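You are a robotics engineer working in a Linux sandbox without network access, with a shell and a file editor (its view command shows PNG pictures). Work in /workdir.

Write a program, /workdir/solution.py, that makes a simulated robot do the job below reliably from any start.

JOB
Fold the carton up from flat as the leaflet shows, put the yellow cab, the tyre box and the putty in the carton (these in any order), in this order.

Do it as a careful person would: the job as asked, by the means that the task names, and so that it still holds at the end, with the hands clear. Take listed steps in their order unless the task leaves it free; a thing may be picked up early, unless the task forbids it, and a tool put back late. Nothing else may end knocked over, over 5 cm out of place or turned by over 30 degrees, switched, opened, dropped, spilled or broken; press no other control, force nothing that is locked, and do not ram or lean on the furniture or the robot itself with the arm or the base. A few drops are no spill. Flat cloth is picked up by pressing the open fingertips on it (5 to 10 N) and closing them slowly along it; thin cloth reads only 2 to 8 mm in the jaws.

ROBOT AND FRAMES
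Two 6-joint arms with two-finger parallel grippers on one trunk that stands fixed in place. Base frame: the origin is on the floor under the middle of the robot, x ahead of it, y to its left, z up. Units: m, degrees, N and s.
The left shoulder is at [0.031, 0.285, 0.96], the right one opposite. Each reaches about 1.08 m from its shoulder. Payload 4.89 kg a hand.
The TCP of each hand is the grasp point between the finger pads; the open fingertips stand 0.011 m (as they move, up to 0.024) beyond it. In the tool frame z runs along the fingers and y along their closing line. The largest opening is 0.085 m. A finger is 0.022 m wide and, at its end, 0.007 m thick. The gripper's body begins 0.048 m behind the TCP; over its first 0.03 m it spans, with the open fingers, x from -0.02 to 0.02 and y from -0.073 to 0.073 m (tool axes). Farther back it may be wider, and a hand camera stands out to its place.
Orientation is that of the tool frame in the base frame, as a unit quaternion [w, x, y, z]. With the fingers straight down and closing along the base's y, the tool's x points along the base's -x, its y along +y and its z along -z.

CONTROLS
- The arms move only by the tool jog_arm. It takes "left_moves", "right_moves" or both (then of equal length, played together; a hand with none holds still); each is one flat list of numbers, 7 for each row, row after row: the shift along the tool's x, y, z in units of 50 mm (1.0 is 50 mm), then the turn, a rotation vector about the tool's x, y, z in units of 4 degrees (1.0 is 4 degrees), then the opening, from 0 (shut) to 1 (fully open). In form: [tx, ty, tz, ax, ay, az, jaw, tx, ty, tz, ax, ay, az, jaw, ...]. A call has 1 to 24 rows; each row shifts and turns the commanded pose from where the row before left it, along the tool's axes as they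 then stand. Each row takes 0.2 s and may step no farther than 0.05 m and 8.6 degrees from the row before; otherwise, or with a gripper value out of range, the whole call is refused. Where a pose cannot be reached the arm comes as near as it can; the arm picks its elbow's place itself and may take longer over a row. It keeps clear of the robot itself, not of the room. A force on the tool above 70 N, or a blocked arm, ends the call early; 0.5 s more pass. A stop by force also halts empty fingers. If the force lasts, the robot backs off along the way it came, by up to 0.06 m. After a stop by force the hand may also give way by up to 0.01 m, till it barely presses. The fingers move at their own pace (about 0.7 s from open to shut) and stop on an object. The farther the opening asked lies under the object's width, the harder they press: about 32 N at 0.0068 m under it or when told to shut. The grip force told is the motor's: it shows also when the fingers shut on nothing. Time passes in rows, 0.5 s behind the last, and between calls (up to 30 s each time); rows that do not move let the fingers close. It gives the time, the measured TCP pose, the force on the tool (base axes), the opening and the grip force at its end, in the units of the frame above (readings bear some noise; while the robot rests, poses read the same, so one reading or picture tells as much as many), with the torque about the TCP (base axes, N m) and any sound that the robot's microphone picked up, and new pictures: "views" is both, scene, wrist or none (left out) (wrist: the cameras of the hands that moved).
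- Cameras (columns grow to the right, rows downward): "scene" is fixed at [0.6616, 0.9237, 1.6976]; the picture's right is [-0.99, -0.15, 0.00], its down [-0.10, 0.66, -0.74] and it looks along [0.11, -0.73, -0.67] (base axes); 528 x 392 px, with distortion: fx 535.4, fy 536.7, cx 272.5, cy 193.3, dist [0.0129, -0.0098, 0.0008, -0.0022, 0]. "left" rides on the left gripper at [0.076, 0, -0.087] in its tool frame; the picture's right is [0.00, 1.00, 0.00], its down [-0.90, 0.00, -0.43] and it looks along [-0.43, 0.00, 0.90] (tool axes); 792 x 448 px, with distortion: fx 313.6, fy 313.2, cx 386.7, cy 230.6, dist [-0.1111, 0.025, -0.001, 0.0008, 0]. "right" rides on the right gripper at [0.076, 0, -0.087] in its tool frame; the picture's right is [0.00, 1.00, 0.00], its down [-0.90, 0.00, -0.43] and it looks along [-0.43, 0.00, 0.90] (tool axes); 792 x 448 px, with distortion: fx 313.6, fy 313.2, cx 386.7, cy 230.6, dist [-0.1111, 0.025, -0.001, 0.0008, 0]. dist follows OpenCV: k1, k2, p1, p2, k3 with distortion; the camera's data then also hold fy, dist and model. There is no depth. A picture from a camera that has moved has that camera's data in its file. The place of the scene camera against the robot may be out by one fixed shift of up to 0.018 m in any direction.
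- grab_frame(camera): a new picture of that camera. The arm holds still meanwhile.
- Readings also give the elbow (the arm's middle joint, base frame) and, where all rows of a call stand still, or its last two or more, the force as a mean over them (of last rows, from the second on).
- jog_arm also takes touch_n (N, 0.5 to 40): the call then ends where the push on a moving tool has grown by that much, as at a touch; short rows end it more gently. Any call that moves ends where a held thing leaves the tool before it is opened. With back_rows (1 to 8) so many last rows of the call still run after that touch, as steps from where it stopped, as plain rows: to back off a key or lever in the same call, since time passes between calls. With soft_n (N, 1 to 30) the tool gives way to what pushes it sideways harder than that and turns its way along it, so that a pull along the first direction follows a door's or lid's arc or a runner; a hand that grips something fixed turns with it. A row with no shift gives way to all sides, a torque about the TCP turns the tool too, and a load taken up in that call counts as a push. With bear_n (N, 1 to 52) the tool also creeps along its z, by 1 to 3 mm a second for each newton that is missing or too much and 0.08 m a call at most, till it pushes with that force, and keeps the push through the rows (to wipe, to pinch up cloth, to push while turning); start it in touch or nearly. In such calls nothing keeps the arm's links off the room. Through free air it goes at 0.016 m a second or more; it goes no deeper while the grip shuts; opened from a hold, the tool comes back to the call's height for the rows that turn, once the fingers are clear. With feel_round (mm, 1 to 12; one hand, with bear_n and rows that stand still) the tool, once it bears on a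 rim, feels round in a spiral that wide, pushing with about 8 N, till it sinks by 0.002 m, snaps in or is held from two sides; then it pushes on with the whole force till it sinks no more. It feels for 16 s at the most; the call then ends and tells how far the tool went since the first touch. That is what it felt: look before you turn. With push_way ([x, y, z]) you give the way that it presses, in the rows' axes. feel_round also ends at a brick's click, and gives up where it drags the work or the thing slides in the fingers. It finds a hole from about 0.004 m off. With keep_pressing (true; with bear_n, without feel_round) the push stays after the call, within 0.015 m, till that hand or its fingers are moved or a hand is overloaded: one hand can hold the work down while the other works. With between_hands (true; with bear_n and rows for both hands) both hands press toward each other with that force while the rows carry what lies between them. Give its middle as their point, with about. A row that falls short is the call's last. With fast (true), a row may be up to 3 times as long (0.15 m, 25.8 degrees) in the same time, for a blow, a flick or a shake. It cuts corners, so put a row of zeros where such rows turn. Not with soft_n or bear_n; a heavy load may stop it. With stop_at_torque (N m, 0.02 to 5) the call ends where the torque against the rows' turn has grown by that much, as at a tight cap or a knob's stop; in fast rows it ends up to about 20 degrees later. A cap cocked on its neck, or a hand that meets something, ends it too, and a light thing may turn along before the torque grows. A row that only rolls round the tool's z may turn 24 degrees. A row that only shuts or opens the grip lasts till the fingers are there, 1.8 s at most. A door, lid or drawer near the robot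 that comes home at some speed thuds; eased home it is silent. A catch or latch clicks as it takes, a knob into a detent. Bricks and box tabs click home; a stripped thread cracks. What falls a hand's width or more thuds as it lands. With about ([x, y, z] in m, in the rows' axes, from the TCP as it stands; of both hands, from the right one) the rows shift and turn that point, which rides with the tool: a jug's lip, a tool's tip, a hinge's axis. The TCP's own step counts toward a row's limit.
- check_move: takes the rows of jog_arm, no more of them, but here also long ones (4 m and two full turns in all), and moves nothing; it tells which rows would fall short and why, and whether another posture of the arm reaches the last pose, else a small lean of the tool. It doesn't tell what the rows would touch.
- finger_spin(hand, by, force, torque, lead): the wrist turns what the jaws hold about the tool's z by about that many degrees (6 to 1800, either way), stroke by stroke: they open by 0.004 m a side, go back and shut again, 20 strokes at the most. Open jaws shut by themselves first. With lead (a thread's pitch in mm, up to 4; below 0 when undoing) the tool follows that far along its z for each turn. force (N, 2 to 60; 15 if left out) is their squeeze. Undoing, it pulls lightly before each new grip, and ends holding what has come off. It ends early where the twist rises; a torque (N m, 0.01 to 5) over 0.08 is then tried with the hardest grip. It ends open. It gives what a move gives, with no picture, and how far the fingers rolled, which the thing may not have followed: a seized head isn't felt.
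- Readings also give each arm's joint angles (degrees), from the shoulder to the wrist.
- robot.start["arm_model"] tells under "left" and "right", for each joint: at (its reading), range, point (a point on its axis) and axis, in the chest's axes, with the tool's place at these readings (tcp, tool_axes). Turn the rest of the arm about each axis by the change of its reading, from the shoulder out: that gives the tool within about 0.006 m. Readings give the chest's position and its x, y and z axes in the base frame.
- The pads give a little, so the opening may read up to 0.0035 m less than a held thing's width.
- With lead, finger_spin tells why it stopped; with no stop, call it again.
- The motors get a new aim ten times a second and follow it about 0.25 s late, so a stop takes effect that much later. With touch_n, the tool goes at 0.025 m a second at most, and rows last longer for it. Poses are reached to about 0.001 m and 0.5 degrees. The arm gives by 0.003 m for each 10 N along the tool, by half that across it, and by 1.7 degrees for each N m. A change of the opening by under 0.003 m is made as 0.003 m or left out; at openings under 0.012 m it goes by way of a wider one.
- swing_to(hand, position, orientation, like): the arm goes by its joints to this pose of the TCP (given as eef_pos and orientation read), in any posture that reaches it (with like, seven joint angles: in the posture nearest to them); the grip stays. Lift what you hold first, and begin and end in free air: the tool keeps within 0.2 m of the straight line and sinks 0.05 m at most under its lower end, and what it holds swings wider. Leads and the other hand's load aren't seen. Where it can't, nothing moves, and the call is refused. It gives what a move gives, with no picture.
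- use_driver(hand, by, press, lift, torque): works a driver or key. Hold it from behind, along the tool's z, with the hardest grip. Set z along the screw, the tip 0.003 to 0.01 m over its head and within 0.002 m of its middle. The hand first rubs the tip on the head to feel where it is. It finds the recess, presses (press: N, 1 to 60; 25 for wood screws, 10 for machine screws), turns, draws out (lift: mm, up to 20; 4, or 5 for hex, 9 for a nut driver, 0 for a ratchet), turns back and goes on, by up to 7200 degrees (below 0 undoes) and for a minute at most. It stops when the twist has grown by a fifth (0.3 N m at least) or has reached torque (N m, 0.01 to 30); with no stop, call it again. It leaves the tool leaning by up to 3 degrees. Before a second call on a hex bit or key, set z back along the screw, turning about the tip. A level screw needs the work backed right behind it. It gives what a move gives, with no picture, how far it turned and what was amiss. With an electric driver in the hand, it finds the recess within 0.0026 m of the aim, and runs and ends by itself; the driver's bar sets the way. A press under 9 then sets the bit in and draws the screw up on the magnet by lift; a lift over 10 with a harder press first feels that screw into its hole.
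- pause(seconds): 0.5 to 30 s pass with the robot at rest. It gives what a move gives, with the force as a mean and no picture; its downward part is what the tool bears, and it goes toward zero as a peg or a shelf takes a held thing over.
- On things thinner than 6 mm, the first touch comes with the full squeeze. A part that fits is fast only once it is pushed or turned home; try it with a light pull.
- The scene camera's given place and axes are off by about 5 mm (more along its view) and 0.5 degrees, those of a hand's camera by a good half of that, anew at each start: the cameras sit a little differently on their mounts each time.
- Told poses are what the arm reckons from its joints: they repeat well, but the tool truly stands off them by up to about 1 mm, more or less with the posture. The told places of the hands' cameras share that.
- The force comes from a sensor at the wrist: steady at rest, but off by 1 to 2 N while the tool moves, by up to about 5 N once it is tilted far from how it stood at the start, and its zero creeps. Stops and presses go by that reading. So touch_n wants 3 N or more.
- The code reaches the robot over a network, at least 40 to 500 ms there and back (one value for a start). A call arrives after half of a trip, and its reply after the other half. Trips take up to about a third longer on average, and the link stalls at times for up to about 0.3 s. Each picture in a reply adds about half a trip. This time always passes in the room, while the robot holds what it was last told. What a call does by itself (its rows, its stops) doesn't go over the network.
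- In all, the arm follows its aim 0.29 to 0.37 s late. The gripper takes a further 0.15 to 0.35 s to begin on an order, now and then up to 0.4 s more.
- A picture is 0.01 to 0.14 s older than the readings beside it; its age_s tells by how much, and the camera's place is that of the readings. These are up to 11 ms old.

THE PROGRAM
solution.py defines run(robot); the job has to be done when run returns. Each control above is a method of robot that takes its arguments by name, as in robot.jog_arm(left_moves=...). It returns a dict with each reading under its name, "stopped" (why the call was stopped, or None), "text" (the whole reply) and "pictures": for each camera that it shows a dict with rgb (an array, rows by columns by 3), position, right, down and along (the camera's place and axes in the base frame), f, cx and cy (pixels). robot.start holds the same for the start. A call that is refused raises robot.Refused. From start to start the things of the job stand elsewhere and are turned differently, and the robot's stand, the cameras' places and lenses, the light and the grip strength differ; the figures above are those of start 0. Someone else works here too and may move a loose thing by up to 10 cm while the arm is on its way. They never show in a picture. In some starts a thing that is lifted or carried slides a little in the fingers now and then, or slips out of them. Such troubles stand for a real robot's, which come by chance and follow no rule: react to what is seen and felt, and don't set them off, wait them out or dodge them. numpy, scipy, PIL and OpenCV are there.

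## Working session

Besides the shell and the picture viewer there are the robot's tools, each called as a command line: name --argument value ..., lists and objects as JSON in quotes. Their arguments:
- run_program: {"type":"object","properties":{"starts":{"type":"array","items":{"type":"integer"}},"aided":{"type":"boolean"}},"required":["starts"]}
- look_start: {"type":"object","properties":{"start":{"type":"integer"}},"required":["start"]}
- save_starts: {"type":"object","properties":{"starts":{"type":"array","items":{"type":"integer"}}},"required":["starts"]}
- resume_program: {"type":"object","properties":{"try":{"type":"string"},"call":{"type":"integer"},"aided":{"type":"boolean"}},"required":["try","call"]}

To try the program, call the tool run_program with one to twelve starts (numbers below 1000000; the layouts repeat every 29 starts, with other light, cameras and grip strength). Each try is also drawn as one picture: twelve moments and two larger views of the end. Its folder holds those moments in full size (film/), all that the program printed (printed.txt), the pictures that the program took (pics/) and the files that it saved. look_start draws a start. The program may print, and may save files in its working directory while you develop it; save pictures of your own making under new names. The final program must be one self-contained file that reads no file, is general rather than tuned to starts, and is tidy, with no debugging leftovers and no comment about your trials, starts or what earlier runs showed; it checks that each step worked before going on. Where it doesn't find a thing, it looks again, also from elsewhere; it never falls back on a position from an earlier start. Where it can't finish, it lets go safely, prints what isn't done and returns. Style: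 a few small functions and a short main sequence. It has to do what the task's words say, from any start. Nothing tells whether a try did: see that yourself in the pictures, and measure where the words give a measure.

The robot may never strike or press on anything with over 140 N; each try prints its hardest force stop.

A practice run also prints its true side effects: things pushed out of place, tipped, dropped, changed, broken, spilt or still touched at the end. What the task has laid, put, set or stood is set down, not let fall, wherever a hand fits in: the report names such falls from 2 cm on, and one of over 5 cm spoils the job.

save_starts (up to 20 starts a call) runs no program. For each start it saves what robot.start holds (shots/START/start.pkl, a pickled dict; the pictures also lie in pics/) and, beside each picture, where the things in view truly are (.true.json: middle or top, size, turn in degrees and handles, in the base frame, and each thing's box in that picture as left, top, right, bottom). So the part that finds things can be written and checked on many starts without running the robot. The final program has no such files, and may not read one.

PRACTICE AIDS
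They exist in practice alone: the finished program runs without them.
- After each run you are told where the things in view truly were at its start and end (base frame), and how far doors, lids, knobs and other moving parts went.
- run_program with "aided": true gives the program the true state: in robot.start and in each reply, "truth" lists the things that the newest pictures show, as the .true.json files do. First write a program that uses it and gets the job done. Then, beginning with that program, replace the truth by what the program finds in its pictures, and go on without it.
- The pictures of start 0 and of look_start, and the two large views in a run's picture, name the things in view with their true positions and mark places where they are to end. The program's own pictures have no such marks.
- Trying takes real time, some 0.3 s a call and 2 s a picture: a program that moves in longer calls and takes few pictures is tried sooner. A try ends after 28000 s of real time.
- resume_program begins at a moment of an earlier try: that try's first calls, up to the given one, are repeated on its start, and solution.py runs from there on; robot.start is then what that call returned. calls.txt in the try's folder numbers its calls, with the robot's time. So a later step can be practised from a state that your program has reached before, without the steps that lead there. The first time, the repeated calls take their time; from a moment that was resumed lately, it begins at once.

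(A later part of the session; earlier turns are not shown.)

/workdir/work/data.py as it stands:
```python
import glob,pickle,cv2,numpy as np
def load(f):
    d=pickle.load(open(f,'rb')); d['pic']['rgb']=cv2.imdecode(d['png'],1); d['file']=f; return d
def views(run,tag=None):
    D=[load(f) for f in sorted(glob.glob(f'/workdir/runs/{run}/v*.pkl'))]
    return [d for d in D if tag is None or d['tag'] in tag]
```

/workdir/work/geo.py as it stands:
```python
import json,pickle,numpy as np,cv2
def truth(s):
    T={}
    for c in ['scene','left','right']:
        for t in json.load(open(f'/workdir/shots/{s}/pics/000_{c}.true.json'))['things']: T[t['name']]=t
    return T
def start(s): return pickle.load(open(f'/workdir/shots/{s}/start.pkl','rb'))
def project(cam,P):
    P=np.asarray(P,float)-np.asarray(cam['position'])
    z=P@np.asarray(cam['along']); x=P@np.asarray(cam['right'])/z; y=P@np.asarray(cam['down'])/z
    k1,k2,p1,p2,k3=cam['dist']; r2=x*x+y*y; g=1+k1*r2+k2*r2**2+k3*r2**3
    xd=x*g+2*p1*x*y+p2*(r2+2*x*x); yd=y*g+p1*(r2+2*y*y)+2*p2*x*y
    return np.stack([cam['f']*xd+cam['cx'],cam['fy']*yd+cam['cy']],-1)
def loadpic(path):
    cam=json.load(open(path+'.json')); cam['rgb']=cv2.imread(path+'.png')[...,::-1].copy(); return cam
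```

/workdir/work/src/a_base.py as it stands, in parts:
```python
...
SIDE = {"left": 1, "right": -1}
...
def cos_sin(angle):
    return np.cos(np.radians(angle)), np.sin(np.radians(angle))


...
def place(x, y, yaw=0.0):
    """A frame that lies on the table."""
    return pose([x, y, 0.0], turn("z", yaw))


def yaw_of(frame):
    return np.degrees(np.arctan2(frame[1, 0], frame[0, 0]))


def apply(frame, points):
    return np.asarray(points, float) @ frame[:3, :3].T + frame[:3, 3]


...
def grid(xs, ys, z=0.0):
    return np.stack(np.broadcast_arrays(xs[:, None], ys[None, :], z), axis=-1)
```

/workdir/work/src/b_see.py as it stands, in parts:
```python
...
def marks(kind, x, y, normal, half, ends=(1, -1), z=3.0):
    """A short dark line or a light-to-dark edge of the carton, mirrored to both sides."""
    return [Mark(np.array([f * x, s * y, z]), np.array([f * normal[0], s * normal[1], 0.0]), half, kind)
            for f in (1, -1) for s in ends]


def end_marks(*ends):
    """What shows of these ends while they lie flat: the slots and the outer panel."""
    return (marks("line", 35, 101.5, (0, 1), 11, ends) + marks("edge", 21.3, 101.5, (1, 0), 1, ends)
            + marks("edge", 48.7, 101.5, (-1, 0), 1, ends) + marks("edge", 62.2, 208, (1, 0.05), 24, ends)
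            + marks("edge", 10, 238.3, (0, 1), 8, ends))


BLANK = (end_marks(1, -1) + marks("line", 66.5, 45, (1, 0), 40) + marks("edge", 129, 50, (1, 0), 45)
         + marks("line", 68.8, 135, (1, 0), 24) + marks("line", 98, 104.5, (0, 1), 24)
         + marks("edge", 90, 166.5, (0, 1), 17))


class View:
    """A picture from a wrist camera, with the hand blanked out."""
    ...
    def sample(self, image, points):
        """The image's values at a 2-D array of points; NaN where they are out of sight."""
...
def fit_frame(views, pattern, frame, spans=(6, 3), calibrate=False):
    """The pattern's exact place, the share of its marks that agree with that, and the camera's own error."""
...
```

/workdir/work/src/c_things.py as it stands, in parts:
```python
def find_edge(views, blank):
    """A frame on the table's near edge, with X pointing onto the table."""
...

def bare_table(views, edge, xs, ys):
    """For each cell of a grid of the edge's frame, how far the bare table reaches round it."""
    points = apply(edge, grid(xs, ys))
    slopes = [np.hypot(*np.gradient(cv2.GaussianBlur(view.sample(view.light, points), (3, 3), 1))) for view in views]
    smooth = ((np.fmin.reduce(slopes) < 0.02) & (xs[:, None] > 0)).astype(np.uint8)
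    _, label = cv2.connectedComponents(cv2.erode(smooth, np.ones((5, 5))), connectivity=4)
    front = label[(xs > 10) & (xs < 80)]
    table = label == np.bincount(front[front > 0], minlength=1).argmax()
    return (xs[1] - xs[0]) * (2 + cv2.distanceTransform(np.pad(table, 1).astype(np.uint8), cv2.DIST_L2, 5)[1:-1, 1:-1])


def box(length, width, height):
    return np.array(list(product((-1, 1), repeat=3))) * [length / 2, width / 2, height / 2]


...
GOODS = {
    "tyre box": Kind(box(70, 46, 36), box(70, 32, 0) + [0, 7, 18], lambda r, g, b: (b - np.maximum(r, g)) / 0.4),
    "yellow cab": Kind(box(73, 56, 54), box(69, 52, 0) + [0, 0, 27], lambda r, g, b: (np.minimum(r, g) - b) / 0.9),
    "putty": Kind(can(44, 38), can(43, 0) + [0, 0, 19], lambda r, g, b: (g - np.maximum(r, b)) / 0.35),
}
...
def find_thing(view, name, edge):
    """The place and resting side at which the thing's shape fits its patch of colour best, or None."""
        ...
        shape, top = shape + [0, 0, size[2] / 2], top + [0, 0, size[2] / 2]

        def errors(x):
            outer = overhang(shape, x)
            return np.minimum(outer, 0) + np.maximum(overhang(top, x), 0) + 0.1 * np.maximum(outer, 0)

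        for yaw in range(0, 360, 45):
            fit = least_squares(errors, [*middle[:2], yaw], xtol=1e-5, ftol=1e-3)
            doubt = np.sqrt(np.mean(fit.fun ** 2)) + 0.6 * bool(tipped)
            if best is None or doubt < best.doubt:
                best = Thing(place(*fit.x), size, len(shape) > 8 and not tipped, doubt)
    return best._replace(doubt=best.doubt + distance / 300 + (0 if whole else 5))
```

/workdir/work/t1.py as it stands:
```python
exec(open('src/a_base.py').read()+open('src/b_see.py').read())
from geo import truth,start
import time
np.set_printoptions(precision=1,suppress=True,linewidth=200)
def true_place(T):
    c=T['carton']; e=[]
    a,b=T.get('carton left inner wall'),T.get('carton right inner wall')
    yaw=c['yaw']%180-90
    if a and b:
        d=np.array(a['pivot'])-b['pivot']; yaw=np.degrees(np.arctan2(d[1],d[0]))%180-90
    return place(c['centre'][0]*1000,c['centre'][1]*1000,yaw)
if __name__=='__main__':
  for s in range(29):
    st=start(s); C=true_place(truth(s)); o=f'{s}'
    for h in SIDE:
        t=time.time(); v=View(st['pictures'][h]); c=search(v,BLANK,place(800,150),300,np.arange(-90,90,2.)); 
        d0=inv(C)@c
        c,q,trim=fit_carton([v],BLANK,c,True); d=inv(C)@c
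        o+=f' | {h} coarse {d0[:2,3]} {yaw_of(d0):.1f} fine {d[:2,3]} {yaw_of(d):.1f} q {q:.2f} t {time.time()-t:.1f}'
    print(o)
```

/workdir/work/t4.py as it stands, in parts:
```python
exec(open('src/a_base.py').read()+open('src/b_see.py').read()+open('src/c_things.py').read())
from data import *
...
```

View /workdir/work/v.png

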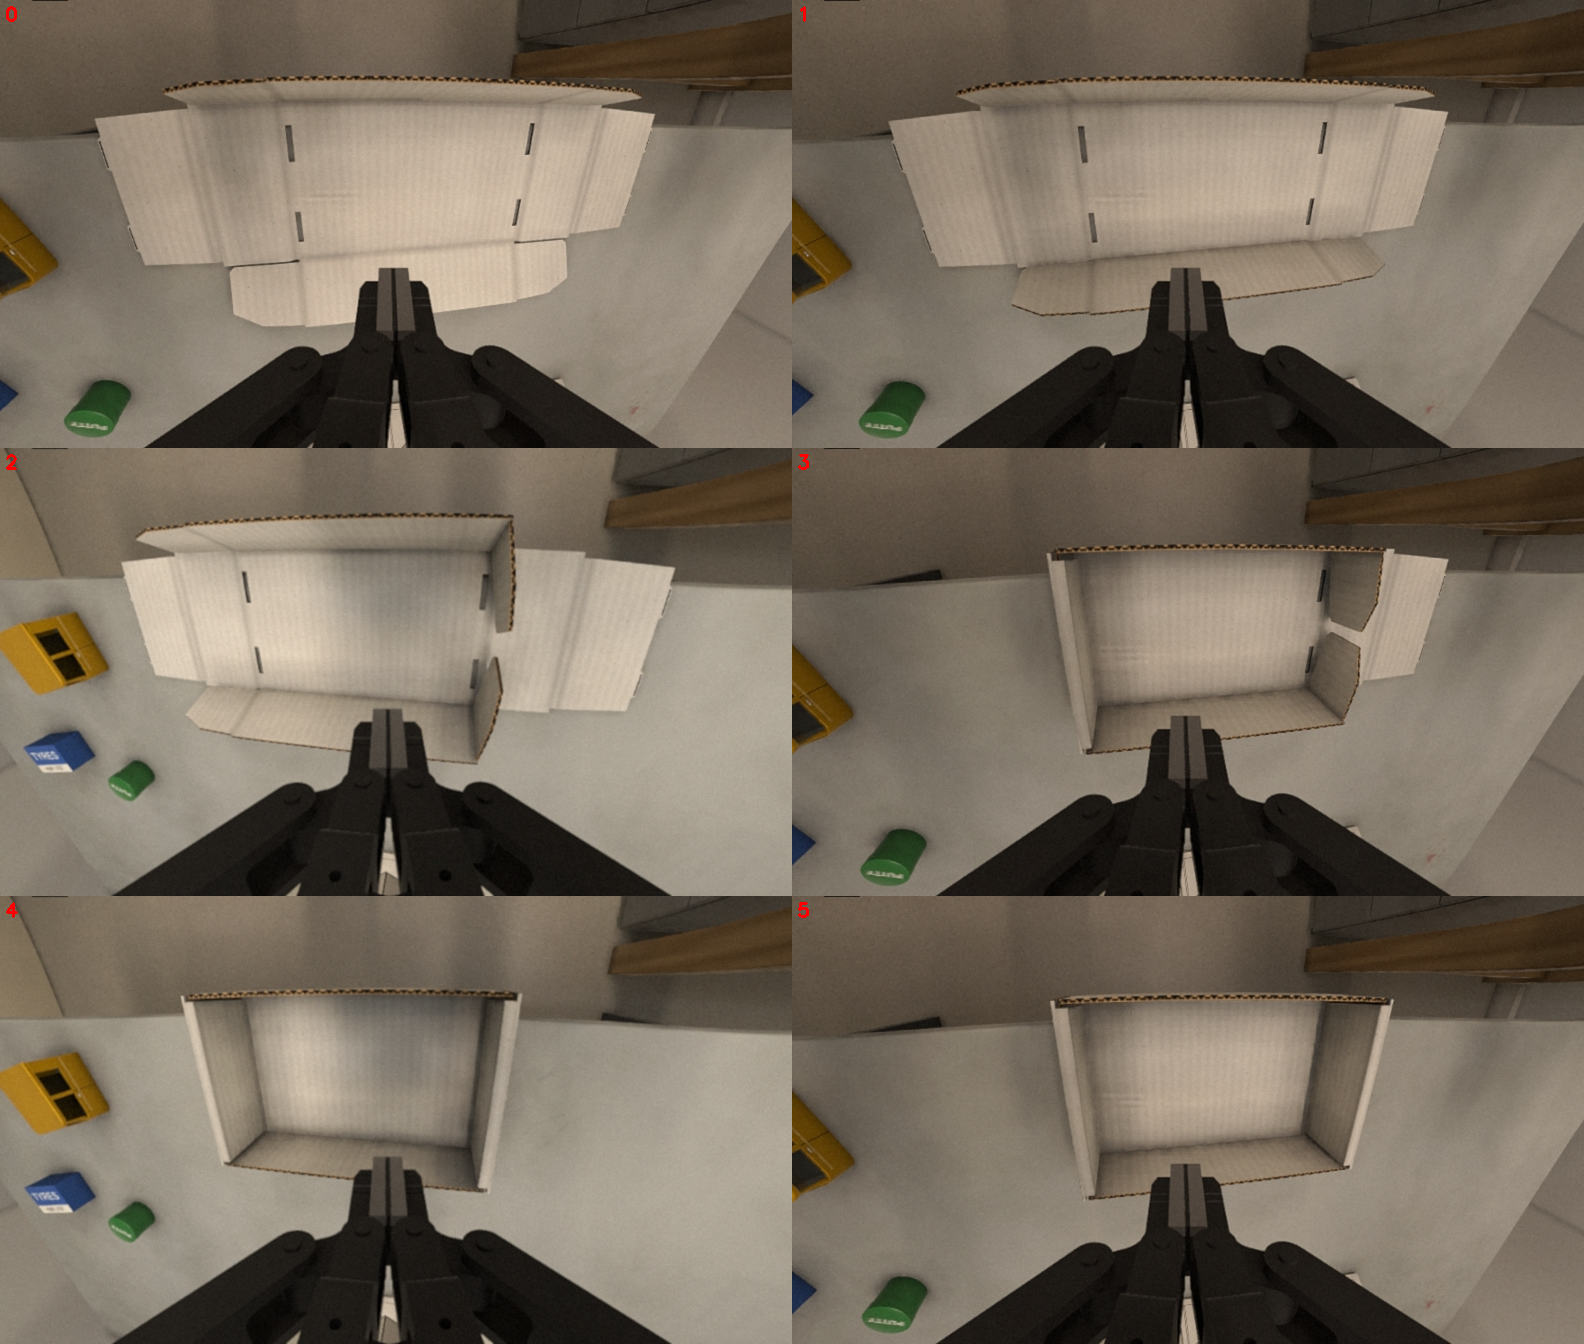

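```bash
cd /workdir/work; python - <<'EOF'
import re
p='src/b_see.py'; s=open(p).read()
s=s.replace('''         + marks("edge", 90, 166.5, (0, 1), 17))
''','''         + marks("edge", 90, 166.5, (0, 1), 17))
TRAY = (marks("line", 66.7, 75, (1, 0), 18, z=65) + marks("line", 66.7, 35, (1, 0), 18, z=65)
        + marks("edge", 30, 109.7, (0, 1), 24, z=65.5) + marks("edge", 30, 99.8, (0, -1), 24, z=65.5))
''')
s+='''

def wall_axes(outward, angle):
    """The directions up a long wall and in from it."""
    c, s = cos_sin(angle)
    return np.array([outward * c, 0, s]), np.array([-outward * s, 0, c])


def cut_edge_angle(view, carton, edge_at, angles):
    """The angle at which a flap's cut edge shows, a dark brown line; None if it shows at none."""
    points = apply(carton, [edge_at(angle) for angle in angles])
    red, _, blue = np.moveaxis(np.log(view.sample(view.rgb, points)), -1, 0)
    shade = np.ma.median(np.ma.masked_invalid(2 * blue - red + 0 * view.sample(view.light, points)), axis=1)
    shade = gaussian_filter1d(shade.filled(shade.max()), 1.5)
    dip = np.minimum(np.roll(shade, 10), np.roll(shade, -10))[10:-10] - shade[10:-10]
    return angles[10 + np.argmax(dip)], dip.max()


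def wall_angle(view, carton, outward):
    def top(angle):
        return [[66.5 * outward, y, 1.5] + 63.5 * wall_axes(outward, angle)[0] for y in range(-90, 91, 2)]

    return cut_edge_angle(view, carton, top, np.arange(40, 111))


def ear_angle(view, carton, outward, side, wall):
    up, inward = wall_axes(outward, wall)

    def top(angle):
        c, s = cos_sin(angle)
        return [[66.5 * outward, 105 * side, 1.5] + 63 * up + r * (s * inward + [0, side * c, 0]) for r in range(14, 37)]

    return cut_edge_angle(view, carton, top, np.arange(-30, 131, 1.5))
'''
open(p,'w').write(s)
p='src/c_things.py'; s=open(p).read()
s=s.replace('(b - np.maximum(r, g)) / 0.4','(b - r) / 0.45').replace('0.6 * bool(tipped)','1.2 * bool(tipped)')
a=s.index('def bare_table'); b=s.index('def box(')
s=s[:a]+'''def find_right_edge(views, edge, known):
    """The Y of the table's right edge, looked for beyond a Y that is known to lie on the table."""
    along = np.arange(known, known - 500, -2.0)
    points = apply(edge, grid(np.arange(15, 300, 3.0), along))
    colours = np.vstack([np.log(view.sample(view.rgb, points)) + 0 * view.sample(view.light, points)[..., None]
                         for view in views])
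    steps = np.ma.masked_invalid(colours[:, 4:] - colours[:, :-4])
    strength = norm(np.ma.median(steps, axis=0).filled(1), axis=1)
    return along[np.argmax(np.append(strength, 1) > 0.06)], strength


'''+s[b:]
open(p,'w').write(s)
EOF
cat > t6.py <<'EOF'
exec(open('src/a_base.py').read()+open('src/b_see.py').read()+open('src/c_things.py').read())
from data import *
from t1 import true_place
import warnings; warnings.filterwarnings('ignore')
np.set_printoptions(precision=1,suppress=True,linewidth=200)
def trims(run):
    D=views(run,('calib',)); res={}
    for h in SIDE:
        V=[View(d['pic']) for d in D if d['hand']==h]
        if V: res[h]=fit_frame(V,BLANK,true_place(D[0]['T']),(12,6,3),True)[2]
    return res
for run in ('032_start4','032_start10'):
  tr=trims(run)
  for d in views(run,('over','tray'))[3:]:
    v=View(d['pic'],tr[d['hand']]); T=d['T']; c=T['carton']; C=place(c['centre'][0]*1000,c['centre'][1]*1000,c['yaw']%180-90)
    F,q,_=fit_frame([v],TRAY if d['tag']=='tray' else end_marks(1,-1),C,(8,3)); e=inv(C)@F
    o=f"{d['tag']} {d['hand']} q{q:.2f} {e[:2,3]} {yaw_of(e):.1f}"
    tw={(1 if T[n]['pivot'][0]>c['centre'][0] else -1):T[n]['now'] for n in('carton front wall','carton back wall') if n in T}
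    te={(1 if t['pivot'][0]>c['centre'][0] else -1,1 if t['pivot'][1]>c['centre'][1] else -1):t['now'] for n,t in T.items() if n.endswith('ear')}
    for f in(-1,1):
        a,s=wall_angle(v,F,f); o+=f' | W {a} ({tw.get(f,0):.0f}) {s:.2f}'
        if s>0.1:
            for sd in(1,-1):
                b,s=ear_angle(v,F,f,sd,a); o+=f' e {b:.0f} ({te.get((f,sd),0):.0f}) {s:.2f}'
    print(o)
for s in (0,8,10,12,18,21,24,28):
    D=views(f'031_start{s}'); V=[View(d['pic']) for d in D if d['tag']=='calib']
    c,q,trim=fit_frame(V,BLANK,true_place(D[1]['T']),(12,6,3),True)
    S=[View(d['pic']) for d in D if d['tag']=='survey']; _,q2,trim=fit_frame(S,BLANK,c,(12,6,3),True)
    e=find_edge(V+S,c); T=D[-1]['T']; known=min(apply(inv(e),np.array(T[n]['centre'])*1000)[1] for n in GOODS)
    y,st=find_right_edge(S,e,known); k=int((known-y)/2); o=f'{s} known {known+e[1,3]:.0f} right {y+e[1,3]:.0f} before {st[:max(k-3,1)].max():.3f} peak {st[k:k+8].max():.3f}'
    for n in GOODS:
        for d in D:
            if d['tag']!=n: continue
            th=find_thing(View(d['pic'],trim),n,e); t=d['T'].get(n)
            dd=inv(place(t['centre'][0]*1000,t['centre'][1]*1000,t['yaw']))@th.frame
            o+=f" | {dd[:2,3]} {(yaw_of(dd)+90)%180-90:.0f} h{th.size[2]:.0f} d{th.doubt:.1f}"
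    print(o)
EOF
python t6.py
```

```text
over left q1.00 [-0.3  0.2] 0.4 | W 87 (0) 0.11 e 0 (0) 0.26 e -9 (0) 0.04 | W 73 (0) 0.02
over right q1.00 [ 0.4 -0.7] 0.0 | W 87 (1) 0.08 | W 56 (24) 0.03
over right q1.00 [ 0.6 -0.9] -0.2 | W 87 (1) 0.07 | W 56 (24) 0.04
over right q1.00 [ 0.5 -0.6] 0.0 | W 77 (78) 0.39 e 26 (-0) 0.36 e 3 (-0) 0.65 | W 55 (24) 0.03
over right q1.00 [ 0.  -0.9] 0.1 | W 77 (78) 0.39 e 26 (-0) 0.35 e 3 (-0) 0.66 | W 80 (79) 0.44 e 8 (-1) 0.49 e 8 (-1) 0.58
over left q1.00 [-0.6  0.1] 0.5 | W 71 (71) 0.40 e 87 (83) 0.35 e 4 (-0) 0.36 | W 74 (73) 0.34 e 98 (82) 0.30 e 12 (-1) 0.34
over left q1.00 [-0.1 -0.2] -0.2 | W 71 (71) 0.44 e 87 (83) 0.37 e 4 (-0) 0.38 | W 74 (73) 0.34 e 98 (82) 0.33 e 12 (-1) 0.33
over left q1.00 [-0.3  0.2] 0.0 | W 71 (71) 0.39 e 87 (83) 0.38 e 93 (82) 0.54 | W 74 (73) 0.32 e 98 (82) 0.25 e 94 (83) 0.30
over right q0.65 [1.  0.4] 0.3 | W 87 (88) 0.42 e 94 (82) 0.21 e 10 (90) 0.07 | W 89 (88) 0.39 e 92 (81) 0.21 e 114 (90) 0.26
tray left q0.88 [-0.7  1. ] 0.3 | W 90 (89) 0.47 e 16 (90) 0.13 e 8 (90) 0.02 | W 90 (89) 0.26 e 116 (90) 0.09 e 64 (90) 0.01
tray right q0.81 [ 0.1 -1.3] 0.2 | W 89 (89) 0.30 e 106 (90) 0.01 e 76 (90) 0.10 | W 90 (89) 0.37 e 62 (90) 0.01 e 116 (90) 0.19
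over left q1.00 [-0.8  0.5] 0.5 | W 87 (0) 0.09 | W 74 (0) 0.03
over right q1.00 [0.4 1.9] 0.0 | W 87 (1) 0.12 e 68 (-0) 0.08 e -3 (-0) 0.29 | W 55 (25) 0.02
over right q1.00 [-0.  2.] 0.3 | W 87 (1) 0.08 | W 54 (25) 0.03
over right q1.00 [-0.6  1.5] 0.5 | W 76 (76) 0.30 e 27 (-0) 0.41 e 3 (-0) 0.59 | W 55 (25) 0.03
over right q1.00 [0.3 1.6] -0.1 | W 76 (76) 0.27 e 26 (-0) 0.38 e 2 (-0) 0.58 | W 54 (25) 0.03
0 known -247 right -407 before 0.024 peak 0.452 | [1.8 0.2] -2 h36 d1.5 | [2.3 1.6] -0 h54 d1.4 | [-0.4  0.6] 6 h38 d1.1
8 known -274 right -402 before 0.024 peak 0.772 | [ 1.2 -1.4] -3 h36 d1.8 | [1.8 3.4] 0 h54 d1.2 | [-0.5 -1.3] 85 h38 d1.4
10 known -269 right -457 before 0.032 peak 0.357 | [ 0.7 -1.2] -1 h36 d1.5 | [2.5 3.1] 2 h54 d1.6 | [-1.2 -1.5] 17 h38 d1.1
12 known -224 right -354 before 0.027 peak 0.914 | [-4.7  1.9] 1 h36 d1.4 | [-0.9  1.4] 0 h54 d1.5 | [-4.3  0.8] -22 h38 d1.2
18 known -198 right -402 before 0.034 peak 0.759 | [ 2.5 -2.8] -2 h36 d1.5 | [2.5 3.1] 0 h54 d1.6 | [-2.8 -2.9] 34 h38 d1.3
21 known -248 right -406 before 0.024 peak 0.832 | [-0.8  0.8] -2 h36 d1.6 | [0.3 1.4] -0 h54 d1.7 | [ 2.8 -0.3] 85 h38 d1.2
24 known -210 right -354 before 0.025 peak 0.924 | [-1.7 -0.9] -2 h36 d1.6 | [-1.7  0.1] -1 h54 d1.8 | [-2.6 -1.2] -56 h38 d1.3
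28 known -33 right -183 before 0.028 peak 1.732 | [22.9  1.7] -11 h70 d4.3 | [2.2 1.9] -0 h54 d1.4 | [ 2.7 -0.5] 20 h38 d1.4
```

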